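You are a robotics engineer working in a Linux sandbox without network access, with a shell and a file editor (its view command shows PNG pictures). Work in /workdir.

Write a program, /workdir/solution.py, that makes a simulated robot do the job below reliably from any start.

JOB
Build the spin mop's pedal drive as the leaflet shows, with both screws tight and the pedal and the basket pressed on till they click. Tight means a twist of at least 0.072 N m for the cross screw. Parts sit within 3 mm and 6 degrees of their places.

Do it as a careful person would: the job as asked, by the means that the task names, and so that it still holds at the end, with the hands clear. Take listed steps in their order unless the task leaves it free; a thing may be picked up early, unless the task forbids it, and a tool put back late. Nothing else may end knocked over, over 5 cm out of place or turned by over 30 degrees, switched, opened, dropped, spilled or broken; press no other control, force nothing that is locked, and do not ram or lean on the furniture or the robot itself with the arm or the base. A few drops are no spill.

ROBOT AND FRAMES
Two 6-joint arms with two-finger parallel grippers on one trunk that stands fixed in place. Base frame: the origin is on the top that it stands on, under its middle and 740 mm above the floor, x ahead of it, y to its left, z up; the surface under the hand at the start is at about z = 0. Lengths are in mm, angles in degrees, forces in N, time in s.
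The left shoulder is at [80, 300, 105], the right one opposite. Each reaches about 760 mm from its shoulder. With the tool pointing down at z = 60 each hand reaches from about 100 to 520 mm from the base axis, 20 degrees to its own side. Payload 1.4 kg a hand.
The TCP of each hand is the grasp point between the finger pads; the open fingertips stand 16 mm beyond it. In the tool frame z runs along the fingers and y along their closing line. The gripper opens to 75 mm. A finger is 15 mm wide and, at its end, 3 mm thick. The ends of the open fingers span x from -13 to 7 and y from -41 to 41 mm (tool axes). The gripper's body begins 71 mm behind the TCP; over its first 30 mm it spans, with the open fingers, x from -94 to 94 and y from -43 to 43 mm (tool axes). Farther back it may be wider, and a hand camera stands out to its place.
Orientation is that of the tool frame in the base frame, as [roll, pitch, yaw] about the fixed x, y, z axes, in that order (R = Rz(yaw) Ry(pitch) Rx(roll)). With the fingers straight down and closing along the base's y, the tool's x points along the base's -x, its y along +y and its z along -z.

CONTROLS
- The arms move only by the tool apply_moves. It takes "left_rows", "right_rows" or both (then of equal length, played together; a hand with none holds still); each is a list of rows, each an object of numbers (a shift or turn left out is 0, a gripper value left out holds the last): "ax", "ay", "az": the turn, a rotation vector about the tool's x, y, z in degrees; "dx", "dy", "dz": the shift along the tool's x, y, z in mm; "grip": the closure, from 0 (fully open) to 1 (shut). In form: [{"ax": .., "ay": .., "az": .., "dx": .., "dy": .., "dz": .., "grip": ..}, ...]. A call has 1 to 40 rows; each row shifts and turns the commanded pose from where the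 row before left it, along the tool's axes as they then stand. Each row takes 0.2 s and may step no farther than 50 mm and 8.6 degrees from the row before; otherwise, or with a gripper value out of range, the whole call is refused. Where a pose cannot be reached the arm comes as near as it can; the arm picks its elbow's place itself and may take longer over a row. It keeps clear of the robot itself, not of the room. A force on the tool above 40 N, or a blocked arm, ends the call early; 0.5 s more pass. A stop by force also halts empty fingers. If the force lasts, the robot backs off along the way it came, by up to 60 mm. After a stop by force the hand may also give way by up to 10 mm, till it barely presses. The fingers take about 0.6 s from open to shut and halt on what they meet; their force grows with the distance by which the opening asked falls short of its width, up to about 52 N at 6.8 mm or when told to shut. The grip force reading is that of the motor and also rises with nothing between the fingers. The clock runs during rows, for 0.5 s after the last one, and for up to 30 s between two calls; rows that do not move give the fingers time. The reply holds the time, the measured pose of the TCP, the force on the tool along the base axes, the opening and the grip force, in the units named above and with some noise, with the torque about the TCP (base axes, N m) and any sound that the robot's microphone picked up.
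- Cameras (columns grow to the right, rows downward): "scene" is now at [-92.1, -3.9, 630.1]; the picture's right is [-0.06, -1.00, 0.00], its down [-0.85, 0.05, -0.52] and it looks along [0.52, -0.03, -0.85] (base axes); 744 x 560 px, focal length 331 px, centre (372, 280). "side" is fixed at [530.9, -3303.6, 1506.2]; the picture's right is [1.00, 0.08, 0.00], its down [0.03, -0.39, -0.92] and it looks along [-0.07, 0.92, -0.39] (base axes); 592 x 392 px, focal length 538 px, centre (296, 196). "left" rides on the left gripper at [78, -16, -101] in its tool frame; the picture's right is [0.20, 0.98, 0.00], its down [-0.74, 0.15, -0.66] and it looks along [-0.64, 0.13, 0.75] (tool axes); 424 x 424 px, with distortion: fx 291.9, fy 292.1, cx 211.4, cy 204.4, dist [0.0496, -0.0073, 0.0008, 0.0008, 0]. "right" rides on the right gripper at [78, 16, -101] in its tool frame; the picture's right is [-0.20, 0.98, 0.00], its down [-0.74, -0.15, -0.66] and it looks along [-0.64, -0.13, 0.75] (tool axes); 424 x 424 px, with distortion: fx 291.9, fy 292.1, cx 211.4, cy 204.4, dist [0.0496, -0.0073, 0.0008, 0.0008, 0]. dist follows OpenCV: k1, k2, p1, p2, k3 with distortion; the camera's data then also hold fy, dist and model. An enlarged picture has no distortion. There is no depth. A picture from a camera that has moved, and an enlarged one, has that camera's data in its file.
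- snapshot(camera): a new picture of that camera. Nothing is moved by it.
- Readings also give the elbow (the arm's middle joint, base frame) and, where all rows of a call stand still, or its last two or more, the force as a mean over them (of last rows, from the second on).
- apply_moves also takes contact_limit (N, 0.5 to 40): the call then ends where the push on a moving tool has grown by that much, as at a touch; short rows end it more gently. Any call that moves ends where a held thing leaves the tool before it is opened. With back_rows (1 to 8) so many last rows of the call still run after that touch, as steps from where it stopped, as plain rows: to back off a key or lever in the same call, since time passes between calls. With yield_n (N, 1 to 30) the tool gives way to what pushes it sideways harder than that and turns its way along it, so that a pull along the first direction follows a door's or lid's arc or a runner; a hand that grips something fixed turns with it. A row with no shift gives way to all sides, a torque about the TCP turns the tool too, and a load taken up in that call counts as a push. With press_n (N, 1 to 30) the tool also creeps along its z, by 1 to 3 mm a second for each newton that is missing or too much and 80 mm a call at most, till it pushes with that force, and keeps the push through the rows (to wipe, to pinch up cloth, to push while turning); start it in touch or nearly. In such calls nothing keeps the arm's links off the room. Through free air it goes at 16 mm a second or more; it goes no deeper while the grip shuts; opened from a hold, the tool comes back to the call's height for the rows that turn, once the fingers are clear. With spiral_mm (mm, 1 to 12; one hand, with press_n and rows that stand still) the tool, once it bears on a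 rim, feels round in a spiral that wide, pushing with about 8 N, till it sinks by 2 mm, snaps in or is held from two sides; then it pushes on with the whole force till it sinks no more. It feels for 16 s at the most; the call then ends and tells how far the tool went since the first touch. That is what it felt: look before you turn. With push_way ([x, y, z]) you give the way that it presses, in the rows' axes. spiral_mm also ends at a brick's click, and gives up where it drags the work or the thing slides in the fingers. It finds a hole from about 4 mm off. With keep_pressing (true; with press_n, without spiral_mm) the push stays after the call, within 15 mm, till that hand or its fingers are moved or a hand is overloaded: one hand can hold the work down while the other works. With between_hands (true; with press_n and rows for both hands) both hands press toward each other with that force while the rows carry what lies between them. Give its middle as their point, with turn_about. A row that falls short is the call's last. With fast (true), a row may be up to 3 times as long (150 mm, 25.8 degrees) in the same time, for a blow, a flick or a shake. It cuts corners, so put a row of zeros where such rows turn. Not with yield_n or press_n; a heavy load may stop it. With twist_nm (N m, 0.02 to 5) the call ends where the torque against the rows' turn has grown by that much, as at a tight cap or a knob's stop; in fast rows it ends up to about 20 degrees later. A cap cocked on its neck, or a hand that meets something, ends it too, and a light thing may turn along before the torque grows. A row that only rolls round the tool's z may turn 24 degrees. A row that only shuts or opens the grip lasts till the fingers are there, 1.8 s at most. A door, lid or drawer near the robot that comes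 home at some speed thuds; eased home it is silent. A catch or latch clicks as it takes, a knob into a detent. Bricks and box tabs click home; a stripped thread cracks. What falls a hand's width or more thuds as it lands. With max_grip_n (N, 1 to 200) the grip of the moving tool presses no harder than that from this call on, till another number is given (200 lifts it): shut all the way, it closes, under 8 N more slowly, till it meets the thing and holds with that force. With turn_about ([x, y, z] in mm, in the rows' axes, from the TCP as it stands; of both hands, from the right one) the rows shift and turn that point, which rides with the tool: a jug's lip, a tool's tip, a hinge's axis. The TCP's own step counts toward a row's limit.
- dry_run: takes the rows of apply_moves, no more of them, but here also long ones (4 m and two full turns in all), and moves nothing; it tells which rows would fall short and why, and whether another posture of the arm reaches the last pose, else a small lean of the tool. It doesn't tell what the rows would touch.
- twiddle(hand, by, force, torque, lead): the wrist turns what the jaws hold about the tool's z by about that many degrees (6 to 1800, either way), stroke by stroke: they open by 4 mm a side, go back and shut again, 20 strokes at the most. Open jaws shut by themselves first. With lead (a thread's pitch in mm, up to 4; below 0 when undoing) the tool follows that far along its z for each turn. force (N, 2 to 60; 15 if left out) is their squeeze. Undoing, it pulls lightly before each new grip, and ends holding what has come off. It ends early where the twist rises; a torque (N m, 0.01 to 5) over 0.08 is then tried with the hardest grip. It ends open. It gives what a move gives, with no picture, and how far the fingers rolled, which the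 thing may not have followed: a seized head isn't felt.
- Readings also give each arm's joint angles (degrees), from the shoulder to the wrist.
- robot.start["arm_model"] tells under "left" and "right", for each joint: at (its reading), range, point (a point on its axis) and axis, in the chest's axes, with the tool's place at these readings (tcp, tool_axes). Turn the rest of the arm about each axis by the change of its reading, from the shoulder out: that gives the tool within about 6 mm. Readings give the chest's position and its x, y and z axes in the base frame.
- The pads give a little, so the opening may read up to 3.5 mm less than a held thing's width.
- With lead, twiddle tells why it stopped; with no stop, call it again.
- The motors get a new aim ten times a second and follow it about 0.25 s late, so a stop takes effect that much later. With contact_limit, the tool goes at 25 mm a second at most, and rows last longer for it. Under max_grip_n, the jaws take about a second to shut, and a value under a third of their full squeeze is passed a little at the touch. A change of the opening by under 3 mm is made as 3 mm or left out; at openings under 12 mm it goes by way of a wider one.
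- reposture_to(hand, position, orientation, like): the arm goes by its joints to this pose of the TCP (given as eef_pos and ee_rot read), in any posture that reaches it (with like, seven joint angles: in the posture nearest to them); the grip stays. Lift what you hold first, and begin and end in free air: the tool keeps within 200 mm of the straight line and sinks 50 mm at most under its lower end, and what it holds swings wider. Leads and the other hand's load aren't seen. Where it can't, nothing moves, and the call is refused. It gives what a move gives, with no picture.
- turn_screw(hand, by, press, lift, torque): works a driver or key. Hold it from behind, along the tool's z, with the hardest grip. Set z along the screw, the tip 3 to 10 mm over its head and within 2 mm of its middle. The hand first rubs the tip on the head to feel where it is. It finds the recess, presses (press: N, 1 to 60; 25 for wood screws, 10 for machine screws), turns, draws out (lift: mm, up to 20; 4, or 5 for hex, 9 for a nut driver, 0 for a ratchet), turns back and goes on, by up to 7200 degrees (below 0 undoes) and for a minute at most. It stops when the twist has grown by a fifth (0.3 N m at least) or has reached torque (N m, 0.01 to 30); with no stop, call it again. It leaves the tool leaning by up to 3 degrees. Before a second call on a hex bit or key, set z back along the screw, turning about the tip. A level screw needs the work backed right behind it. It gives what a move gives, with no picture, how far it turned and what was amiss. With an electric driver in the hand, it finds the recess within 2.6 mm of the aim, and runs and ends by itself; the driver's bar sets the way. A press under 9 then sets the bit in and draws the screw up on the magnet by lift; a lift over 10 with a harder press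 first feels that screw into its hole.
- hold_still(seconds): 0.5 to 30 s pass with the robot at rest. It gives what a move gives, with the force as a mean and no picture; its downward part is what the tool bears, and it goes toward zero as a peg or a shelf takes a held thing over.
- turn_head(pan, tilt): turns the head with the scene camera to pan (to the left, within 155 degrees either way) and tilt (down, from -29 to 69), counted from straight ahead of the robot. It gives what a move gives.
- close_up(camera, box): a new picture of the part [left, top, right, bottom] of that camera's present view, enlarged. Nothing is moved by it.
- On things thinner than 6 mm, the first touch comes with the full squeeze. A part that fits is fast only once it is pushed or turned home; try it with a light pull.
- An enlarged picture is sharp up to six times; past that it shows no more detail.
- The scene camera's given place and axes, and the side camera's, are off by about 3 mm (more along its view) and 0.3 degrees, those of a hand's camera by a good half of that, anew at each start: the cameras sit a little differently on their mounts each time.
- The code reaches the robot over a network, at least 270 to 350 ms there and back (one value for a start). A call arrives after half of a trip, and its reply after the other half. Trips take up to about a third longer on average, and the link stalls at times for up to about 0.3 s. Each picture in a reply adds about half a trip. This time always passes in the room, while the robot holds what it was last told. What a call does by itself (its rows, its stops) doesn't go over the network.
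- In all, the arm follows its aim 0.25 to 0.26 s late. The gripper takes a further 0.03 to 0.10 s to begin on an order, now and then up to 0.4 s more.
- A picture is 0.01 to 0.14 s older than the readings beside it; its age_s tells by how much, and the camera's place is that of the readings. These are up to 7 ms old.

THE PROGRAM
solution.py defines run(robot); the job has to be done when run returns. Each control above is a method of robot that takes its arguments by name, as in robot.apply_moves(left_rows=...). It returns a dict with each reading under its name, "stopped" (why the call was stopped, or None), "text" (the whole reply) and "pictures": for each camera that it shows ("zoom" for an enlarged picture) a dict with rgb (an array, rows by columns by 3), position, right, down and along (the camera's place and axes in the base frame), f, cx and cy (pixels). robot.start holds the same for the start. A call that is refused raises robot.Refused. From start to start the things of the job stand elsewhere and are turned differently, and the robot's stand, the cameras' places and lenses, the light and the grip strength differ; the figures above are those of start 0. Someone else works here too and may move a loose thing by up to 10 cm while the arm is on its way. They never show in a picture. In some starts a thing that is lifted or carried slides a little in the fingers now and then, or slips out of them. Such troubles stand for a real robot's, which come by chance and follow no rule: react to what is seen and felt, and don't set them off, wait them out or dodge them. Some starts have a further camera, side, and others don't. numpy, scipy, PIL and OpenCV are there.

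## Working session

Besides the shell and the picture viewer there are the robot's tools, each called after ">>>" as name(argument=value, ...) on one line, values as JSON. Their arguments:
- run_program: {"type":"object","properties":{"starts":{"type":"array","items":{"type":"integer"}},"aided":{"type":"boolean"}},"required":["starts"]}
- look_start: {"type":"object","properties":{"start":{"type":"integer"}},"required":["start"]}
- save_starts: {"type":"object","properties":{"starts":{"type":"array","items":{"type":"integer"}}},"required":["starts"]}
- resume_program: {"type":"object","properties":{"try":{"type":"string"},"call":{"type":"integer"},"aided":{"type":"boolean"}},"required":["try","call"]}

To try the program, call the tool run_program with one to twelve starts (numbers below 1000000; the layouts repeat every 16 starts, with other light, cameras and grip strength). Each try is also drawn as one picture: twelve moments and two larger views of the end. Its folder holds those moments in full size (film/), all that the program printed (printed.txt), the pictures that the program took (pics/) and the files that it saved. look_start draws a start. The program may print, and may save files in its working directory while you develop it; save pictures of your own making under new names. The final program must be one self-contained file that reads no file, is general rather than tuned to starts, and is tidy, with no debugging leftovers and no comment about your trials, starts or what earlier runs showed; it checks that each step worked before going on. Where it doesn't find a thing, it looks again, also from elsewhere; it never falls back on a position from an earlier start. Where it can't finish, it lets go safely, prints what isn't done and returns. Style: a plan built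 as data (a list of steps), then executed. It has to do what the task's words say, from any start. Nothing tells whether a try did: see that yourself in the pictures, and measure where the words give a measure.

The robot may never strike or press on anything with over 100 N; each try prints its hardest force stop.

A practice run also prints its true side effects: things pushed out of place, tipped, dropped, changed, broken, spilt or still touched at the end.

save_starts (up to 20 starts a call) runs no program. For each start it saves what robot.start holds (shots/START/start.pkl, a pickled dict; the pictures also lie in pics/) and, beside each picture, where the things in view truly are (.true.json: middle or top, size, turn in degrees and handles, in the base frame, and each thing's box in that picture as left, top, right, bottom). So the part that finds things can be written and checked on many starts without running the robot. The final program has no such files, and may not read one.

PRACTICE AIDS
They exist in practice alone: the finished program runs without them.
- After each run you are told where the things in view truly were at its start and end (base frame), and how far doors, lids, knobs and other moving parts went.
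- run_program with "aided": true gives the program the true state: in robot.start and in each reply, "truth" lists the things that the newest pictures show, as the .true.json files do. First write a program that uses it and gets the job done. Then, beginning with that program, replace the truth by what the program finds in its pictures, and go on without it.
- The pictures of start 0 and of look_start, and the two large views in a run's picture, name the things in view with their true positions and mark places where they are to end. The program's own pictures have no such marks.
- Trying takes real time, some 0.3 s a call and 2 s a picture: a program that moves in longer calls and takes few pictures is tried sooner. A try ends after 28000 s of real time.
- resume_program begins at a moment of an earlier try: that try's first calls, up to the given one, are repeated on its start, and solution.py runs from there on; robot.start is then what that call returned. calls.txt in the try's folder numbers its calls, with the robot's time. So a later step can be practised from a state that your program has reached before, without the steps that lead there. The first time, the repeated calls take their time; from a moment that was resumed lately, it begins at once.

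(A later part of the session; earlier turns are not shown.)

```bash
cd /workdir && cat src/h_arm.py src/i_bench.py
```

```text
# ---------------------------------------------------------------- moving an arm

class Arm:
    """One arm. 'q' is what its joints read, 'goal' what they should and 'aim' what they were last told; poses are
    true ones, by the calibration. The joints stick: each stops short by a lag, which is learnt for both directions and added to the next order.
    'station' holds the postures in which it works while the other arm moves; without one it is folded up for that.
    'banned' lists the postures at which the robot has stopped it, and 'pressed' is the thing whose click it listens for."""
    STIFFNESS = 1000 * np.array([80, 80, 80, 10, 10, 10.0])
    LAG = radians([[-0.22, -0.43, -0.3, -0.19, -0.37, -0.28], [0.22, 0.65, 0.35, 0.21, 0.33, 0.3]])

    def __init__(self, robot, hand, model):
        self.robot, self.hand, self.model = robot, hand, model
        self.lag, self.creep = self.LAG.copy(), self.LAG - self.LAG.mean(0)
        self.q, self.aim, self.goal, self.slack = None, None, None, np.zeros(6)
        self.load, self.grasp, self.squeeze, self.station, self.pressed, self.banned = None, None, None, None, None, []
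        self.read(robot.start)

    def read(self, reply):
        q = solve_joints(foot_of(self.hand), read_pose(reply, self.hand))
        if self.q is not None:
            self.slack = np.clip(self.slack - (q - self.q) / radians(0.13), -1, 1)
        self.q, self.width, self.reply = q, reply[self.hand + "_width"], reply
        if self.pressed and any(sound in str(reply.get("heard")) for sound in ("snap", "click")):
            self.pressed.fast = True

    @property
    def frames(self):
        return self.model.frames(self.hand, self.q, self.slack)

    @property
    def pose(self):
        return self.frames[-1]

    @property
    def force(self):
        return np.array(self.reply[self.hand + "_contact_force"])

    def twist(self, point):
        """The torque on the tool, in N m, about the vertical through a point."""
        return self.reply[self.hand + "_wrist_torque"][2] + np.cross(self.pose[:3, 3] - point, self.force)[2] / 1000

    def joints_for(self, T):
        """What the joints read when the tool has gone from here to the poses T."""
        true = solve_joints(self.model.foot(self.hand), T)
        travel = true - self.q - self.model.offsets(self.hand, self.slack)
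        return true - self.model.offsets(self.hand, np.clip(self.slack - travel / radians(0.03), -1, 1))

    def levers(self, point, frames=None):
        """How a point that rides with the tool moves with each joint."""
        return np.array([np.cross(F[:3, axis], point - F[:3, 3]) for F, axis in zip(frames or self.frames, AXES)]).T

    def anchor(self):
        """Tells the arm to be where it is, so that the aim is known."""
        self.aim, place = self.q, {key: self.reply[f"{self.hand}_{name}"] for key, name in (("position", "eef_pos"), ("orientation", "ee_rot"))}
        with suppress(self.robot.Refused):
            self.read(self.robot.reposture_to(hand=self.hand, **place))

    def send(self, aims, width=None, **options):
        """Plays rows through these aims of the joints. Tells whether all of them ran."""
        if self.aim is None:
            self.anchor()
        poses = chain(foot_of(self.hand), np.r_[[self.aim], aims])[-1]
        steps = to_twist(inv(poses[:-1]) @ poses[1:]) * [1, 1, 1, 180 / pi, 180 / pi, 180 / pi]
        long = np.flatnonzero(np.maximum(norm(steps[:, :3], axis=1) / 49.5, norm(steps[:, 3:], axis=1) / 8.5) > (3 if "fast" in options else 1))
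        if len(long):
            return self.send(np.insert(aims, long, (np.r_[[self.aim], aims][long] + aims[long]) / 2, axis=0), width, **options)
        rows = [dict(zip(("dx", "dy", "dz", "ax", "ay", "az"), step)) for step in steps.tolist()]
        if width is not None:
            rows = [dict(row, grip=float(np.clip(1 - width / 75, 0, 1))) for row in rows]
        for first in range(0, len(rows), 40):
            self.read(self.robot.apply_moves(**{self.hand + "_rows": rows[first:first + 40]}, **options))
            if self.reply["stopped"] or any("out of reach" in key for key in self.reply):
                self.aim = None
                return False
        self.aim = aims[-1]
        return True

    def glide(self, aim, rows):
        if self.aim is None:
            self.anchor()
        return self.send(np.linspace(self.aim, aim, rows + 1)[1:])

    def led(self, path):
        """The aims that make the joints follow a path; a joint that is to stay keeps its aim."""
        travel = np.diff(np.r_[[self.q], path], axis=0)
        ahead = np.cumsum(travel[::-1], axis=0)[::-1]
        way = np.tanh(np.where(np.abs(travel) > radians(0.1), travel, ahead[0]) / radians(0.06))
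        aims = path - self.lag.mean(0) + way * (self.lag[1] - self.lag[0]) / 2
        return aims if self.aim is None else np.where(travel.any(0), aims, self.aim)

    def relax(self):
        """Stops pushing, by aiming each joint at where it is."""
        self.send(self.q[None] - self.lag.mean(0))

    def follow(self, path, width=None, free=True):
        """Moves along a path of joint readings. In free air the lags are learnt from where it ends."""
        if leeway(path).min() < 0:
            raise Trouble(f"the {self.hand} hand cannot reach that far")
        self.goal, whole = path[-1], np.r_[[self.q], path]
        if not self.send(self.led(path), width):
            self.give_way(whole)
        self.learn((path[-1] - whole[max(len(path) - 3, 0)]) * free)

    def give_way(self, path):
        """Reports a stop on this path. Where the robot has kept the arm off its body, that first goes back a little."""
        why = self.reply["stopped"] or "out of reach"
        if "robot's body" in why:
            self.banned.append(self.q)
            self.send(path[np.argmin(norm(path - self.q, axis=1))::-1][:7])
        raise Trouble(f"the {self.hand} arm was stopped: {why}")

    def learn(self, last):
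        """Learns the lags of the joints that have just moved by 'last' in free air.
        A large surprise comes from a load or a drift of the aim, and so holds for both directions."""
        side = (last < 0).astype(int), np.arange(6)
        surprise = (np.abs(last) > radians(0.1)) * np.clip(self.q - self.aim - self.lag[side], -0.02, 0.02)
        usual = np.clip(surprise, -0.006, 0.006)
        self.lag[side] += 0.2 * usual
        self.lag += surprise - 0.85 * usual

    def refresh(self):
        """Forgets the aim and the lags, which loads and contacts have shifted."""
        self.aim, self.lag = None, self.LAG.copy()

    def between(self, A, B, step):
        """Poses on the straight way from A to B, at most 'step' mm apart and closer at the end."""
        twist = to_twist(inv(A) @ B)
        n = int(max(norm(twist[:3]), 250 * norm(twist[3:])) / step) + 1
        return np.array([A @ from_twist(twist * k / n) for k in [*range(1, n), n - 0.4, n - 0.1, n]])

    def line(self, T, step=15, width=None, free=True):
        self.follow(self.joints_for(self.between(self.pose, T, step)), width, free)

    def lifted(self, T, height):
        """The posture from which the shoulder alone lets the tool down by this much, to the pose T."""
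        q = self.joints_for(T)
        return q - np.eye(6)[1] * height / norm(T[:2, 3] - self.model.frames(self.hand, q)[1][:2, 3])

    def hover(self, T, height, step=8):
        """Goes to where the shoulder alone lets the tool down to the pose T, by about this height."""
        self.line(self.model.frames(self.hand, self.lifted(T, height), self.slack)[-1], step)
        if self.pose[2, 3] < T[2, 3] + height - 3:
            self.rise(T[2, 3] + height - self.pose[2, 3])

    def trimmed(self, T, point, radius):
        """The posture, reached by shoulder and wrist alone, that has a point of the tool where the pose T has it and is
        turned alike about the vertical; and how far each joint's share of the way moves things within this radius."""
        q = self.q.copy()
        for _ in range(3):
            frames = self.model.frames(self.hand, q, self.slack)
            here = carry(frames[-1], point)
            levers = np.r_[self.levers(here, frames), [[radius * F[2, axis] for F, axis in zip(frames, AXES)]]]
            miss = np.r_[carry(T, point) - here, radius * yaw_of(T @ inv(frames[-1]))]
            joints = [1, 3, 4, 5] if abs(levers[3, 5]) > 20 else max([1, 3, 4], [1, 3, 5], key=lambda j: abs(np.linalg.det(levers[:3, j])))
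            q[joints] += np.linalg.solve(levers[:len(joints), joints], miss[:len(joints)])
        return q, np.abs(q - self.q) * norm(levers, axis=0)

    def settle(self, T, point, radius=0.0, within=0.5):
        """Moves the wrist till the shoulder alone would let a point of the tool down to where the pose T has it.
        Small steps would only make a joint stick and jump, so one that is off backs away and creeps up anew."""
        upper_arm = self.q[:3]
        for tries in range(9):
            self.goal, misses = self.trimmed(T, point, radius)
            off = (misses > within + 0.07 * tries) & (np.arange(6) > 2)
            if not off.any():
                break
            side = (self.levers(carry(self.pose, point))[2] > 0).astype(int), np.arange(6)
            before, aim = self.q, np.r_[upper_arm, (self.goal - off * self.creep[side])[3:]] - self.lag.mean(0)
            self.send(aim + np.outer([1, 1, 0.7, 0.45, 0.25, 0.1, 0], radians(1.2) * off * (2 * side[0] - 1)))
            self.creep[side] += 0.3 * off * np.clip(self.q - self.goal, -0.01, 0.01)
            self.learn((self.q - before) * ~off * (np.abs(self.q - before) > radians(0.3)))
        say('settled after', tries)

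    def sink(self, T, point, patience=1.5):
        """Lets a point of the tool down by the shoulder alone, to the height that the pose T has it at, or till the
        shoulder has fallen behind by 'patience' degrees. Gives how far it has stayed above that height."""
        behind, shoulder = 0.0, self.q[1] - self.lag[0, 1] - radians(0.2)
        for _ in range(60):
            here = carry(self.pose, point)
            above, lever = here[2] - carry(T, point)[2], -self.levers(here)[2, 1]
            if above < 0.8 or behind > radians(patience):
                break
            step = np.clip(0.7 * above / lever, radians(0.25), radians(0.6 + 100 / lever))
            aim = self.goal + np.clip(0.5 * (self.goal - self.q), -0.003, 0.003) - self.lag.mean(0)
            aim[1] = shoulder = shoulder + step
            if not self.glide(aim, 3):
                break
            moved = (here[2] - carry(self.pose, point)[2]) / lever
            behind = 0.0 if moved > 0.6 * step else behind + step - moved
        return carry(self.pose, point)[2] - carry(T, point)[2]

    def swoop(self, path, T, width):
        """Opens the fingers, hurries along a path and lets the tool down by the shoulder, to bear lightly on what it meets at the pose T."""
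        drop = np.linspace(self.lifted(T, 11), self.joints_for(T) + radians(1.1) * np.eye(6)[1], 5)
        path = np.r_[path, [(path[-1] + drop[0]) / 2, drop[0]]]
        if leeway(np.r_[path, drop]).min() < 0:
            raise Trouble(f"the {self.hand} hand cannot reach that far")
        if not self.send(np.r_[[self.aim] * 2, self.led(path), drop[1:] - self.lag.mean(0)], width, fast=True):
            self.give_way(path)

    def push(self, posture, point, force):
        """Aims so far beyond a posture that the tool, held up there, pushes down at this point of it and does not lean."""
        frames = self.model.frames(self.hand, posture, self.slack)
        aim = posture - self.lag.mean(0) - force * self.levers(carry(frames[-1], point), frames)[2] / self.STIFFNESS
        if leeway(aim) < 0 or not self.glide(aim, 4):
            raise Trouble(f"the {self.hand} arm cannot push there")

    def rise(self, height):
        """Lifts the tool by the shoulder alone."""
        goal = self.pose[2, 3] + height
        for _ in range(4):
            angle = (goal - self.pose[2, 3]) / norm(self.levers(self.pose[:3, 3])[:, 1])
            self.follow(self.q - np.outer([0.4, 0.8, 1], np.eye(6)[1] * angle))
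            if self.pose[2, 3] > goal - 1.5:
                return

    @property
    def grips(self):
        """Whether the shut fingers stand as far apart as they should on the thing."""
        return -3.6 < self.width - self.grasp.width < 1.5

    def check_grip(self):
        if not self.grips:
            raise Trouble(f"the {self.load.name} has slipped from the fingers")

    def set_fingers(self, width, squeeze=None):
        options = {} if squeeze in (None, self.squeeze) else {"max_grip_n": squeeze}
        self.squeeze = squeeze or self.squeeze
        if self.aim is None:
            self.anchor()
        self.send(self.aim[None], width, **options)


# ---------------------------------------------------------------- knowing where things are

@dataclass(eq=False)
class Thing:
    """'place' is its pose on the table, or in its parent (a thing or a hand) while it rides on that; None while it is not known.
    'home' is where it was first picked up, and 'tried' lists the holds that were tried on it since it was last laid down.
    'met' tells whether it was ever seen, 'wound' how far it has been screwed in, and 'fast' whether it was heard or felt to go home."""
    name: str
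    kind: Kind
    place: np.ndarray = None
    parent: object = None
    spot: int = None
    home: np.ndarray = None
    met: bool = False
    wound: float = 0.0
    fast: bool = False
    tried: list = field(default_factory=list)

    @property
    def root(self):
        """The thing that bears it, or it itself."""
        return self.parent.root if isinstance(self.parent, Thing) else self

    @property
    def pose(self):
        return self.place if self.parent is None else self.parent.pose @ self.place

    @property
    def middle(self):
        return carry(self.pose, self.kind.shape.centre)

    @property
    def askew(self):
        """Whether it has toppled, or leans or lies on something by mishap."""
        off = to_twist(inv(self.kind.resting(self.pose)) @ self.pose)
        return not self.parent and (norm(off[3:]) > radians(6) or norm(off[:3]) > 9)

    def turned(self, axis, most, step=2.0):
        """Its pose, and those turned about an axis through its middle by up to 'most' degrees either way."""
        angles = radians(np.arange(0, most + 0.1, step))
        turns = pose(Rotation.from_rotvec(np.outer(np.r_[angles, -angles[1:]], axis)).as_matrix())
        return pose(at=self.middle) @ turns @ pose(at=-self.middle) @ self.pose

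    def put(self, place, parent=None):
        self.place, self.parent, self.spot = place, parent, None


def peaks(image, most, floor):
    """The rows and columns of an image's highest local maxima."""
    found = np.argwhere((image == cv2.dilate(image, np.ones((9, 9), np.uint8))) & (image > floor))
    return found[np.argsort(-image[tuple(found.T)])][:most]
< truncated lines 285-337 >
...med(self, name, corner, size):
        box = np.r_[corner, corner + size].round(2).tolist()
        return self.robot.close_up(camera=name, box=box)["pictures"]["zoom"]

    def picture(self, name, centre=None, radius=None):
        """A view of a ball around this centre, as near as the camera has it, or all that the camera sees."""
        lens = self.lenses[name]
        size, middle = lens.size.astype(float), lens.size / 2
        if centre is not None:
            lens.pose = self.camera(name)
            middle, reach = lens.ball(centre, radius)
            size *= np.clip(2 * reach / size.min(), 1 / 6, 1)
        return self.viewed(name, self.zoomed(name, np.clip(middle - size / 2, 0, lens.size - size), size))

    def overview(self):
        """The scene camera's whole view, at twice the size."""
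        half = self.lenses["scene"].size / 2
        tiles = [[self.zoomed("scene", half * [i, j], half) for i in (0, 1)] for j in (0, 1)]
        return self.viewed("scene", dict(tiles[0][0], rgb=np.vstack([np.hstack([t["rgb"] for t in row]) for row in tiles])))

    def hiding(self, view, thing, at):
        """The shapes that may stand between the camera and a thing near this point."""
        eye, others = view.pose[:3, 3], []
        way = unit(at - eye)
        for other in self.known(thing):
            along = (other.middle - eye) @ way
            aside = norm(other.middle - eye - along * way)
            if aside < other.kind.shape.radius + thing.kind.shape.radius and along < norm(at - eye) + 100:
                others.append((other.kind.shape, other.pose))
        arm = self.arms.get(view.camera)
        return others + ([(fingers(arm.width), arm.pose)] if arm else [])

    # ------------------------------------------------------------ looking at things whose place is roughly known

    def fitted(self, view, thing, starts, reach, spread):
        held = isinstance(thing.parent, Arm)
        others = self.hiding(view, thing, carry(starts[0], thing.kind.shape.centre))
        axes = thing.parent.pose[:3, :3] if thing.parent else np.eye(3)
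        return locate(view, thing.kind.shape, starts, reach, spread, others, axes, level=not held)

    def best_twin(self, thing, found):
        """The best of the fits that are whole teeth apart."""
        kind, others = thing.kind, self.hiding(found.view, thing, carry(found.pose, thing.kind.shape.centre))
        twins = [fit(found.view, kind.shape, found.pose @ spin(k * kind.period / kind.twins), doubt(0.3, 0.5), 0, others)
                 for k in range(1, kind.twins)]
        return max([found] + twins, key=lambda f: f.edges)

    def note(self, thing, found):
        """Takes in a fit of a thing that rests on the table."""
        frame = levelled(found.pose @ inv(thing.kind.lie))
        if thing.spot is None or np.abs(to_twist(inv(self.model.spot(thing.spot)) @ frame) * [1, 1, 0, 0, 0, 50]).max() > self.error(found.view.camera):
            thing.spot = self.model.new_spot(frame, 20)
        covariance = found.covariance(thing.kind.shape)
        arm = self.arms.get(found.view.camera)
        q, slack = (arm.q, arm.slack) if arm else (np.zeros(6), np.zeros(6))
        thing.place = self.model.add(Sighting(found.view.camera, q, slack, found.local, covariance, thing.spot, thing.kind.lie))
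        thing.met, found.view.pose = True, self.camera(found.view.camera)
        for other in self.known(thing):
            if other.spot is not None:
                other.place = self.model.spot(other.spot) @ other.kind.lie

    def error(self, camera):
        """How far off, in mm, a thing may seem to this camera, by how well it is calibrated."""
        postures = len({tuple(s.q.round(1)) for s in self.model.sightings if s.camera == camera})
        return 5 if camera == "scene" else (45, 22, 14, 10, 7)[min(postures, 4)]

    def is_level(self, thing, found):
        """Whether a fit has the thing lying on the table, for all that the camera can tell."""
        off, error = to_twist(inv(thing.kind.resting(found.pose)) @ found.pose), self.error(found.view.camera)
        return off @ np.linalg.solve(found.covariance(thing.kind.shape) + np.diag(doubt(error / 3, error / 6) ** 2), off) < 30

    def sight(self, camera, thing, reach=8, view=None):
        """Looks at a thing where it should rest on the table. Tells whether it is there."""
        view = view or self.picture(camera, thing.middle, thing.kind.shape.radius + reach + 4)
        if thing.askew:
            return self.sight_askew(view, thing, thing.turned(thing.pose[:3, 2], 8, 4), reach, self.GOOD)
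        spread = doubt(max(2, reach / 3), [0.12 * reach + 0.5] * 2 + [3])
        fits = [self.fitted(view, thing, thing.turned(UP, 0.25 * reach), reach, spread)]
        if fits[0].merit < 0.8:
            fits += [self.fitted(view, thing, [fits[0].pose], 2, spread), self.fitted(view, thing, thing.turned(UP, 12, 3), reach + 10, spread)]
        found = max(fits, key=lambda f: (f.merit + 0.04 * (f is fits[0])) * self.is_level(thing, f))
        there = found.merit > self.GOOD and self.is_level(thing, found)
        if there and found.share > 0.2:
            self.note(thing, found)
        return there

    def sight_askew(self, view, thing, starts, reach, least):
        """Looks at a thing that may lie anyhow. Tells whether it is there."""
        found = self.fitted(view, thing, starts, reach, doubt(10, 8))
        found = self.fitted(view, thing, found.pose @ spin(radians([0, -5, 5, -10, 10])), 2, doubt(3, 4))
        if found.merit > least and found.share > 0.3:
            thing.put(self.best_twin(thing, found).pose)
        return found.merit > least and found.share > 0.3

    def sight_rider(self, view, thing, starts, reach, spread):
        """Looks at a thing that is held or lies on another one, and takes over its pose there. Tells whether it is there."""
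        found = self.fitted(view, thing, starts, reach, spread)
        if found.merit > self.GOOD:
            shape, start = thing.kind.shape, min(starts, key=lambda T: norm(to_twist(inv(T) @ found.pose) * [1, 1, 1, 50, 50, 50]))
            prior = np.linalg.inv(stiffness_of(shape, start, spread, thing.parent.pose[:3, :3]))
            step = prior @ np.linalg.solve(prior + found.covariance(shape), to_twist(inv(start) @ found.pose))
            thing.place = inv(thing.parent.pose) @ start @ from_twist(step)
        return found.merit > self.GOOD

    def find_mount(self, arm):
        """Finds where the hand's camera sits, from how it sees the fingers."""
        view = self.picture(arm.hand, arm.pose[:3, 3], arm.width / 2 + 22)
        found = locate(view, fingers(arm.width), [arm.pose], 6, doubt(3, 0.1), level=False)
        if found.outline > 0.3:
            eye = inv(found.local)[:3, 3]
            self.model.add_mount(arm.hand, eye + FINGERS_SEEM_NEARER * unit(eye))

    # ------------------------------------------------------------ searching

    def silhouettes(self, view, *but):
        mask = np.zeros(view.raw.shape[:2], np.uint8)
        for thing in self.known(*but):
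            for block in thing.kind.blocks[:1 if thing.name == "leaflet" else None]:
                paint(mask, view, carry(thing.pose, block.corners))
        return cv2.dilate(mask, np.ones((2 * int(view.f / 130) + 1,) * 2, np.uint8))

    def find_leaflet(self, view):
        """Finds the leaflet by its three rows of four teal drawings, and then by its outline."""
        lines = norm(np.dstack(slopes(blurred(view.rgb[..., 1], 1.0))), axis=2) > 0.04 * view.rgb[..., 1] + view.grain
        drawn = np.minimum(*(blurred(mask.astype(np.float32), view.f / 70) for mask in (view.tinted("teal") > 0.25, lines)))
        inside = [(x, 0, z) for x in (-150, -50, 50, 150) for z in (48, 135, 210)]
        outside = [(x, 0, z) for x in (-150, -50, 50, 150) for z in (0, 275)] + [(x, 0, z) for x in (-225, 225) for z in (48, 135, 210)]
        x, y = (grid.ravel() for grid in np.mgrid[200:900:16, -700:700:16])
        yaws = np.arctan2(y, x) + np.arange(-1.6, 1.6, 0.1)[:, None] - pi / 2

        def scored(yaw):
            column, row = view.project(carry(flat(x, y, yaw) @ CARD, inside + outside)).clip(0, view.size - 1).astype(int).T
            return np.sqrt(drawn[row[:12], column[:12]]).mean(0) - drawn[row[12:], column[12:]].mean(0)

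        leaflet, scores = self.things["leaflet"], np.array([scored(yaw) for yaw in yaws])
        for _ in range(20):
            i, j = np.unravel_index(np.argmax(scores), scores.shape)
            starts = flat(x[j], y[j], yaws[i, j] + radians([0, -3, 3, -6, 6]))
            found = self.fitted(view, leaflet, starts, 15, doubt([9, 9, 1], [0.3, 0.3, 3]))
            if found.merit > 0.55 and found.share > 0.4:
                return leaflet.put(levelled(found.pose))
            scores[(np.hypot(x - x[j], y - y[j]) < 40) & (np.abs(yaws - yaws[i, j]) < 0.25)] = -1

    def table_top(self, view, grid, pixels):
        """Which points of a level grid the view shows on the table: within the hull of the grey ground before the wall."""
        seen = view.shows(pixels) & (cv2.transform(grid, inv(self.things["leaflet"].pose)[1:2]) < 100)
        grey = cv2.erode((seen & (sample(view.strange, pixels) == 0)).astype(np.uint8), np.ones((5, 5)))
        _, labels, stats, _ = cv2.connectedComponentsWithStats(grey)
        hull, areas = np.zeros_like(grey), stats[:, cv2.CC_STAT_AREA] * (np.arange(len(stats)) > 0)
        if areas.any():
            cv2.fillConvexPoly(hull, cv2.convexHull(cv2.findNonZero((areas > 0.2 * areas.max())[labels].astype(np.uint8))), 1)
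        return seen & (hull > 0)

    def candidates(self, view, thing, *beneath):
        """Places where the view shows a patch of about the thing's colour and size, on the table or on the things 'beneath'."""
        shape = thing.kind.shape
        cell = max(1.5, shape.radius / 12)
        grid = np.stack(np.broadcast_arrays(*np.ogrid[-120:900:cell, -800:800:cell], carry(thing.kind.lie, shape.centre)[2]), -1, dtype=np.float32)
        pixels = view.pixel(cv2.transform(grid, inv(view.pose)[:3])).astype(np.float32)
        usable = self.table_top(view, grid, pixels) & (sample(self.silhouettes(view, thing, *beneath), pixels) == 0)
        patch = sample(view.tinted(shape.colour) if shape.colour else view.speckle, pixels)
        if thing.name == "basket":
            patch = np.maximum(patch - 0.35, sample(view.speckle, pixels))
        width = shape.radius / cell
        crowd = blurred(patch if shape.colour else np.maximum(patch, sample(view.strange, pixels)), 1.1 * width)
        lumps = blurred(patch * usable, 0.4 * width) - (0.8 if shape.colour else 1.5) * crowd
        return [grid[i, j] for i, j in peaks(lumps * usable, 6, 0.03)]

    def stands_out(self, found, shape):
        """How much more the fitted outline of a metal thing is marked inside than the ground around it."""
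        view, inside = found.view, np.zeros(found.view.raw.shape[:2], np.uint8)
        paint(inside, view, carry(found.pose, shape.corners))
        apart = cv2.distanceTransform(1 - inside, cv2.DIST_L2, 3) * found.local[2, 3] / view.f
        marks = norm(np.dstack(slopes(blurred(view.rgb, 1.0))), axis=2) / (view.rgb.mean(2) + 0.1) > 0.04 + 2 * view.grain
        return marks[inside > 0].mean() - 3 * (marks | (view.strange > 0))[(apart > 2.5) & (apart < 6)].mean()

    def search(self, view, thing):
        """Looks for a thing all over the view, and at the likely places closely. Tells whether it was found."""
        kind, metal = thing.kind, thing.kind.shape.colour is None
        turns = spin(np.linspace(0, kind.period, int(kind.period / radians(15 if metal else 5)) + 1, endpoint=False))
        centre = carry(kind.lie, kind.shape.centre) * [1, 1, 0]
        for point in self.candidates(view, thing):
            rough = self.fitted(view.around(point, 1.9 * kind.shape.radius), thing, shift(*point[:2]) @ turns @ pose(at=-centre) @ kind.lie,
                                0.4 * kind.shape.radius, doubt([4, 4, 1], [0.4, 0.4, 4]))
            if rough.merit < (0.4 if metal else kind.least - 0.17):
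                continue
            middle = carry(rough.pose, kind.shape.centre)
            near = self.picture(view.camera, middle, 1.3 * kind.shape.radius + 10)
            starts = shift(*middle) @ (turns if metal else turns[:1]) @ shift(*-middle) @ rough.pose
            thing.put(rough.pose)
            found = self.fitted(near, thing, starts, 4, doubt([3, 3, 1.5], [0.6, 0.6, 4]))
            if found.share > 0.4 and found.merit > kind.least and (not metal or found.merit + self.stands_out(found, kind.shape) > 1.25):
                thing.put(found.pose)
                self.note(thing, self.best_twin(thing, found))
                return True
            thing.put(None)
        return False

    def search_askew(self, view, thing):
        """Looks for a coloured thing that has fallen on another one or has toppled."""
        kind, shape, period = thing.kind, thing.kind.shape, thing.kind.period / thing.kind.twins
        heading, lean, yaw = np.array([(heading, lean, yaw) for lean in radians(kind.leans) for heading in np.linspace(0, 2 * pi, 2 + int(lean / 0.06))[1:]
                                       for yaw in np.arange(0, period, min(period / 2, radians(12)))]).T
        poses = pose(turn(2, heading) @ turn(0, lean) @ turn(2, yaw - heading) @ kind.lie[:3, :3]) @ pose(at=-shape.centre)
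        heights = 10 - carry(poses, shape.corners)[..., 2:].min(1)
        unlike = [other for other in self.known() if other.kind.shape.colour != shape.colour and other.name != "leaflet"]
        for point in self.candidates(view, thing, *unlike)[:3]:
            near = self.picture(view.camera, point, 1.5 * shape.radius + 15)
            if self.sight_askew(near, thing, pose(at=near.on_level(near.project(point), heights)) @ poses, 0.4 * shape.radius, kind.least):
                return

    def has_gone(self, view, thing):
        """Whether the thing's place is in plain view, and it is not there."""
        shown = Edges(view, thing.kind.shape, thing.pose, self.hiding(view, thing, thing.middle)).share
        return view.is_near(thing.middle) and shown > 0.35 and not self.sight(view.camera, thing, 6)

    def survey(self, view):
        """Checks the loose things that the view should show, searches for the missing ones and maps the rest."""
        if self.things["leaflet"].place is None:
            self.find_leaflet(view)
        loose = [thing for thing in self.things.values() if not thing.parent and thing.name != "leaflet"]
        for thing in loose:
            if thing.place is not None and self.has_gone(view, thing):
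                thing.put(None)
        for thing in loose:
            if thing.place is None and not self.search(view, thing) and thing.met and thing.kind.shape.colour:
                self.search_askew(view, thing)
        self.clutter.update(view, view.strange, self.silhouettes(view))
```

```bash
cd /workdir && sed -n 50,106p src/i_bench.py; cat src/f_body.py src/j_move.py
```

```text
    found = np.argwhere((image == cv2.dilate(image, np.ones((9, 9), np.uint8))) & (image > floor))
    return found[np.argsort(-image[tuple(found.T)])][:most]


def paint(mask, view, points):
    """Fills the outline that the points have in the view."""
    ahead = carry(inv(view.pose), points)
    ahead = ahead[ahead[:, 2] > 10]
    if len(ahead) > 2:
        cv2.fillConvexPoly(mask, cv2.convexHull(view.pixel(ahead).clip(-2e4, 2e4).round().astype(np.int32)), 1)


class Bench:
    """The robot's arms and cameras, and what they have found out about the things on the table."""
    GOOD = 0.6

    def __init__(self, robot):
        self.robot, self.model, self.clutter = robot, Calibration(robot.start), Clutter()
        self.arms = {hand: Arm(robot, hand, self.model) for hand in SIDES}
        self.lenses = {name: View(robot.start["pictures"][name], np.eye(4)) for name in ("scene", *SIDES)}
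        table = kinds()
        self.things = {name: Thing(name, table[name.rstrip(" 12")]) for name in (
            "leaflet", "housing", "cover", "basket", "white gear", "yellow gear", "spindle", "bar", "pedal", "screwdriver",
            "block", "rest", "spring", "screw 1", "screw 2")}
        self.things["spring"].put(shift(z=SPRING_ON_REST), self.things["rest"])

    def known(self, *but):
        return [thing for thing in self.things.values() if thing.place is not None and thing.root.place is not None and thing not in but]

    def other(self, arm):
        return next(other for other in self.arms.values() if other is not arm)

    def obstacles(self, arm, *but, planned=True):
        """What is in the way of an arm, with the other arm where it is planned to be or where it now is."""
        other = self.other(arm)
        frames = self.model.frames(other.hand, other.q[None] if not planned else FOLDED[None] if other.station is None else other.station)
        centres, radii = arm_balls(frames)
        balls = gripper_balls(other.hand, other.width)[-21:]
        centres = np.concatenate([centres, carry(frames[-1], np.r_[balls[:, :3], [[-8, 0, -10], [-30, 0, -45]]])], 1)
        placed = [(thing.kind.blocks, thing.pose) for thing in self.known(arm.load, *but)] + [(KEEP_OUT, np.eye(4))]
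        return Obstacles(placed, (np.concatenate(centres), np.tile(np.r_[radii, balls[:, 3], 45, 55], len(centres))), self.clutter)

    # ------------------------------------------------------------ taking pictures

    def camera(self, name):
        arm = self.arms.get(name)
        return self.model.camera(name, arm.q, arm.slack) if arm else self.model.camera(name)

    def viewed(self, name, picture):
        where = self.camera(name)
        clouds = [cloud for hand, arm in self.arms.items() if hand != name for cloud in arm_outlines(arm.frames, hand, arm.width)]
        clouds += [solid.corners for solid in MAST]
        return View(picture, where, self.lenses[name].white, [carry(inv(where), cloud) for cloud in clouds], name)

    def zoomed(self, name, corner, size):
        box = np.r_[corner, corner + size].round(2).tolist()
        return self.robot.close_up(camera=name, box=box)["pictures"]["zoom"]
# ---------------------------------------------------------------- the robot's body

FINGER = np.array([[14.9, -3.5, 3.0], [-14.1, -35.5, 7.7], [-61.0, -80.0, 28.0]])  # tool z, x of the slanted edge, thickness
STRAIGHT_EDGE, FINGERS_SEEM_NEARER = 6.5, 1.4
FOLDED = radians([0, -35, 25, -25, 0, 0])
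MAST = [Solid(rect(-25, 25, -25, 25), rect(-190, -140, -25, 25), 0, 560, edged=False), slab(-50, 42, -45, 45, 25)]
ARM_BASE = [post(48, 110), slab(-42, 42, -104, 104, 6)]
KEEP_OUT = [Solid(ring(0, 0, 46, 8), ring(-120, 0, 42, 8), 0, 600, edged=False)] + MAST[1:] + [
    solid for y in (300, -300) for solid in (post(76, 165, 60, y), slab(18, 102, y - 104, y + 104, 6))]


def fingers(width, sections=2):
    """The fingers' shape in the tool's frame."""
    solids = []
    for side, k in product((1, -1), range(sections)):
        outer, inner = (rect(far, STRAIGHT_EDGE, *sorted([side * width / 2, side * (width / 2 + thick)])) for _, far, thick in FINGER[k:k + 2])
        solids.append(Solid(inner, outer, FINGER[k + 1, 0], FINGER[k, 0]))
    return Shape(solids, "black", 0.6)


def gripper_balls(hand, width):
    """Balls that fill the gripper, in the tool's frame: x, y, z, radius and the room that each should have."""
    balls = []
    for z in (14.4, 11, 7, 2, -4, -11, -20, -32, -46):
        far, r = np.interp(-z, -FINGER[:, 0], FINGER[:, 1]), np.interp(-z, -FINGER[:, 0], FINGER[:, 2]) / 2
        xs = np.linspace(far + r, STRAIGHT_EDGE - r, 2 + int((STRAIGHT_EDGE - far - 2 * r) / (2.2 * r + 2)))
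        balls += [(x, side * (width / 2 + r), z, r, 1.5 + r / 2) for x in xs for side in (1, -1)]
    balls += [(x, y, -85, 17, 8) for x in (-78, -52, -26, -2) for y in (-36, -12, 12, 36)]
    balls += [(-44, 0, -125, 38, 12), (-44, 0, -165, 42, 15), (78, -16 * SIDES[hand], -101, 20, 8)]
    return np.array(balls + [(x, -10 * SIDES[hand], -120, 14, 8) for x in (20, 50)])


def arm_balls(frames):
    """Balls that fill an arm from its shoulder to its wrist, for the frames that 'chain' gives."""
    steps = np.linspace(0, 1, 6)[:, None]
    links = steps * LINKS[2], FOREARM - (1 - steps) * [205, 0, 0], [[55, 0, -30], [55, 0, -80]]
    centres = np.concatenate([carry(frame, points) for frame, points in zip(frames[1:4], links)], -2)
    return centres, np.array([50, 40, 36, 36, 42, 55, 48, 38, 34, 34, 38, 46, 42, 42.0])


def arm_outlines(frames, hand, width):
    """Clouds of points whose hulls cover what the arm hides in a picture."""
    star = unit(np.array([v for v in product((-1, 0, 1), repeat=3) if any(v)], float))
    centres, radii = arm_balls(frames)
    balls = gripper_balls(hand, width)
    centres, radii = np.r_[centres, carry(frames[-1], balls[:, :3])], np.r_[radii, balls[:, 3]] + 10
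    last = len(centres) - 1
    groups = [[k, k + 1] for k in range(11)] + [range(14, last - 4), [11, 12, 13, last - 4, last - 3], [last - 2, last - 1, last]]
    clouds = [(centres[group, None] + radii[group, None, None] * star).reshape(-1, 3) for group in map(list, groups)]
    return clouds + [carry(foot_of(hand), solid.corners) for solid in ARM_BASE]


class Obstacles:
    """What a hand keeps clear of: the table, convex solids, the balls of the other arm and clutter of unknown shape."""

    def __init__(self, placed, balls, clutter):
        planes = [np.resize(np.c_[s.normals, -s.offsets], (10, 4)) @ inv(T) for solids, T in placed for s in solids]
        self.planes, self.balls, self.clutter = np.array(planes, np.float32), balls, clutter

    def room(self, points, radii, over_table=True):
        """The free distance around each ball."""
        spots = points.reshape(-1, 3).astype(np.float32)
        low, high = spots.min(0), spots.max(0)
        least = (self.planes[..., :3] * np.where(self.planes[..., :3] > 0, low, high)).sum(2) + self.planes[..., 3]
        free = np.minimum(spots[:, 2] if over_table else 80, self.clutter.distance(spots))
        for planes in self.planes[least.max(1) < 80]:
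            free = np.minimum(free, (planes[:, :3] @ spots.T + planes[:, 3:]).max(0))
        for centre, radius in zip(*self.balls):
            if norm(centre - centre.clip(low, high)) < radius + 80:
                free = np.minimum(free, norm(spots - centre, axis=1) - radius)
        return free.reshape(points.shape[:-1]) - radii


class Clutter:
    """A map of the places where something other than bare table or a known thing was seen."""
    CELL, CORNER, SIZE, HEIGHT = 4.0, np.array([-200.0, -900.0]), (300, 450), 33.0

    def __init__(self):
        self.taken = np.zeros(self.SIZE, bool)
        self.apart = np.full(self.SIZE, 1e3, np.float32)
        self.cells = np.dstack([np.dstack(np.indices(self.SIZE)) * self.CELL + self.CORNER, np.full(self.SIZE, 10.0)])

    def update(self, view, strange, known):
        pixels = view.project(self.cells)
        seen = view.shows(pixels) & view.is_near(self.cells)
        explained = cv2.dilate(sample(known, pixels) * seen, np.ones((5, 5), np.uint8)) > 0
        self.taken = np.where(seen, sample(strange, pixels) > 0, self.taken) & ~explained
        self.apart = cv2.distanceTransform((~self.taken).astype(np.uint8), cv2.DIST_L2, 5).clip(0, 250) * self.CELL

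    def distance(self, points):
        i, j = ((points[:, :2] - self.CORNER) / self.CELL).round().clip(0, np.array(self.SIZE) - 1).astype(int).T
        aside, above = self.apart[i, j] - self.CELL, points[:, 2] - self.HEIGHT
        return np.where((aside > 0) & (above > 0), np.hypot(aside, above), np.maximum(aside, above))


# ---------------------------------------------------------------- finding ways for the arms

PAST_FINGERS = spin(radians(-17), 0)


def strain(q):
    """How ill postures suit fine work; infinite where they cannot be had."""
    margin, cramped = degrees(leeway(q)), np.maximum(-q[..., 1] - 0.1, 0) * 4
    return np.where(margin > 2.5, 12 / np.maximum(margin, 1) + (q[..., 4] / 0.7) ** 2 + (q[..., 5] / 2.5) ** 2 + cramped ** 2, np.inf)


class Mover(Bench):
    """Takes the hands from place to place, clear of everything."""

    def __init__(self, robot):
        super().__init__(robot)
        self.dice, self.working = np.random.default_rng(0), "left"

    def room(self, arm, obstacles, q, width, load=None):
        """The least room, beyond what it needs, that any part of the arm and of its load has in these postures."""
        frames, balls = self.model.frames(arm.hand, q), gripper_balls(arm.hand, width)
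        if load:
            balls = np.r_[balls, np.pad(carry(load.place, load.kind.hull), ((0, 0), (0, 2)))]
        centres, radii = arm_balls(frames)
        points = np.concatenate([carry(frames[-1], balls[:, :3]), centres[..., 3:, :]], -2)
        room = obstacles.room(points, np.r_[balls[:, 3] + balls[:, 4], radii[3:] + 12]).min(-1)
        return np.min([room] + [60 * norm(q - posture, axis=-1) - 25 for posture in arm.banned], axis=0)

    def margin(self, arm):
        return 12 + self.error(arm.hand) / 2

    def threaded(self, arm, postures):
        """A path through these postures, in steps that start and end gently."""
        dense = np.concatenate([np.linspace(a, b, 25)[1:] for a, b in zip(postures, postures[1:])])
        dense = gaussian_filter1d(np.r_[[postures[0]] * 4, dense, [postures[-1]] * 4], 1.0, axis=0, mode="nearest")
        poses = self.model.frames(arm.hand, dense)[-1]
        steps = to_twist(inv(poses[:-1]) @ poses[1:])
        way = np.r_[0, np.cumsum(np.maximum(norm(steps[:, :3], axis=1) / 44, norm(steps[:, 3:], axis=1) / radians(7.5)))]
        speeds = next(v for v in (np.minimum(1, np.minimum(np.arange(n) + 1, n - np.arange(n)) / 4) for n in count(1)) if v.sum() >= way[-1])
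        return np.array([np.interp(np.cumsum(speeds) / speeds.sum() * way[-1], way, joint) for joint in dense.T]).T

    def way_to(self, arm, goal, width):
        """A low path to a posture that keeps a margin, which shrinks near its ends; None if every path is blocked.
        If none of the usual paths will do, the best of them is bent at random for as long as that helps."""
        obstacles, margin, unsafe = self.obstacles(arm, planned=False), self.margin(arm), 1e4
        ends = np.array([arm.q, goal])
        end_room = self.room(arm, obstacles, ends, width, arm.load)
        end_places = self.model.frames(arm.hand, ends)[-1][:, :3, 3]

        def judged(vias):
            vias = np.clip(vias, LOWEST + 0.03, HIGHEST - 0.03)
            path = self.threaded(arm, [ends[0], *vias, ends[1]])
            dense = np.r_[path, (path + np.r_[[arm.q], path[:-1]]) / 2]
            away = norm(self.model.frames(arm.hand, dense)[-1][:, None, :3, 3] - end_places, axis=2)
            room = self.room(arm, obstacles, dense, width, arm.load)
            lack = np.maximum(np.minimum(margin, (end_room + 0.15 * away - 1).min(1)) - room, 0)
            safe = leeway(path).min() >= 0 and (room > np.minimum(margin / 3, (end_room + 0.03 * away - 3).min(1))).all()
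            return norm(lack) + unsafe * (not safe), path, vias

        lifts = [ends - radians([0, angle, 0, -angle / 3, 0, 0]) for angle in (0, 7, 14, 24)]
        tucks = [lifts[2] + share * (FOLDED - lifts[2]) * [0, 1, 1, 1, 1, 0] for share in (0.35, 0.7, 1)]
        usual = lifts[1:] + [[lifts[2][0], *vias, lifts[2][1]] for vias in tucks] + tucks
        best = judged(lifts[0])
        for k in range(600):
            if best[0] == 0 or best[0] < unsafe and k > 120:
                break
            bend = self.dice.normal(0, self.dice.uniform(0.02, 0.3), 6) * (self.dice.random((len(best[2]), 1)) < 0.6)
            best = min(best, judged(usual[k] if k < len(usual) else best[2] + bend), key=lambda way: way[0])
        return best[1] if best[0] < unsafe else None

    def travel(self, arm, goal, width=None):
        """Takes the arm to a posture, after the other one has made way."""
        if leeway(goal) < 0:
            raise Trouble(f"the {arm.hand} hand cannot reach that far")
        other = self.other(arm)
        if other.station is None and np.abs(other.q - FOLDED)[:4].max() > 0.2:
            self.park(other)
        path = self.way_to(arm, goal, max(arm.width, width or 0))
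        if path is None:
            raise Trouble(f"the {arm.hand} hand has no free way")
        self.working = arm.hand
        if not arm.load:
            arm.refresh()
        arm.follow(path, None if arm.load else width)

    def park(self, arm, swing=0.0):
        goal = FOLDED + [swing, 0, 0, 0, 0, 0]
        if np.abs(arm.q - goal).max() > 0.03:
            path = self.way_to(arm, goal, arm.width)
            if path is None or swing and self.room(arm, self.obstacles(arm, planned=False), goal, arm.width, arm.load) < 10:
                raise Trouble(f"the {arm.hand} arm cannot be folded up")
            arm.follow(path)

    def vantage(self, arm, point, distances, novelty=0.0, slants=(12, 62)):
        """A posture from which the hand's camera looks at the point, so many degrees off the vertical;
        'novelty' favours those that differ from earlier ones."""
        n = 12000
        heading, slant, roll = (radians(self.dice.uniform(*span, n)) for span in ((0, 360), slants, (70, 290)))
        looks, far = turn(2, heading) @ turn(0, pi + slant) @ turn(2, roll), self.dice.uniform(*distances, n)
        tools = pose(looks, point) @ shift(z=-far) @ PAST_FINGERS @ inv(self.model.mount(arm.hand))
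        q, obstacles = arm.joints_for(tools), self.obstacles(arm)
        earlier = np.array([s.q for s in self.model.sightings if s.camera == arm.hand] or [arm.q])[-12:]
        fresh = norm((q[:, None] - earlier) * [1, 1.5, 1.5, 1.5, 1.5, 0.7], axis=2).min(1)
        costs = strain(q) - novelty * np.fmin(fresh, 1.8) + far / 100 + 15 * np.maximum(lean_of(tools @ pose(DOWN)) - radians(35), 0)
        hidden = []
        for some in np.array_split(q[np.argsort(costs)[:np.isfinite(costs).sum()]], 20):
            for posture in some[self.room(arm, obstacles, some, arm.width, arm.load) > self.margin(arm)] if len(some) else ():
                ray = np.linspace(point, self.model.camera(arm.hand, posture)[:3, 3], 20)[5:]
                if obstacles.room(ray, 0).min() > 3:
                    return posture
                hidden.append(posture)
        if not hidden:
            raise Trouble(f"the {arm.hand} hand finds no place to look from")
        return hidden[0]

    def acquaint(self, arm):
        """Calibrates an arm by looking at the larger things from several postures."""
        foot = self.model.foot(arm.hand)[:3, 3]
        marks = [thing for thing in self.known() if not thing.parent and thing.kind.shape.flaw < 0.2 and thing.kind.shape.radius > 25]
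        large = sorted((thing for thing in marks if thing.name in ("housing", "cover")), key=lambda thing: norm(thing.middle - foot))
        large = [thing for thing in large if norm(thing.middle - foot) < 560] or large[:1]
        for k, target in enumerate((8 * large)[:8]):
            if self.error(arm.hand) < 8:
                break
            self.travel(arm, self.vantage(arm, target.middle, (210, 300), novelty=4.0 * (k > 0)), 30)
            self.find_mount(arm)
            view = self.picture(arm.hand)
            if self.sight(arm.hand, target, self.error(arm.hand), view):
                for thing in marks:
                    if thing is not target and norm(view.project(thing.middle) - view.centre) < 0.36 * view.size[0]:
                        self.sight(arm.hand, thing, 12, view)
        if self.error(arm.hand) > 8:
            raise Trouble(f"the {arm.hand} hand's camera does not make out the housing")

    def views(self):
        """Ever more views of the table: from the head with the arms swung aside, and then from the hands."""
        for swing in (0, -65, 50):
            for arm in self.arms.values():
                with suppress(Trouble):
                    self.park(arm, radians(swing) * SIDES[arm.hand])
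            yield self.overview()
        for (far, bearing), arm in product(((190, 75), (260, 35), (420, 25), (420, -10), (230, -20), (400, -40), (200, -70)), self.arms.values()):
            with suppress(Trouble):
                self.acquaint(arm)
                point = carry(foot_of(arm.hand) @ spin(radians(bearing) * SIDES[arm.hand]), far * X)
                self.travel(arm, self.vantage(arm, point, (280, 340)), 0)
                yield self.picture(arm.hand)

    def take_stock(self, wanted, most=None):
        """Surveys the table for as long as a wanted thing is missing, in so many views at most."""
        for view in islice(self.views(), most):
            self.survey(view)
            if all(thing.root.place is not None for thing in wanted):
                return
```

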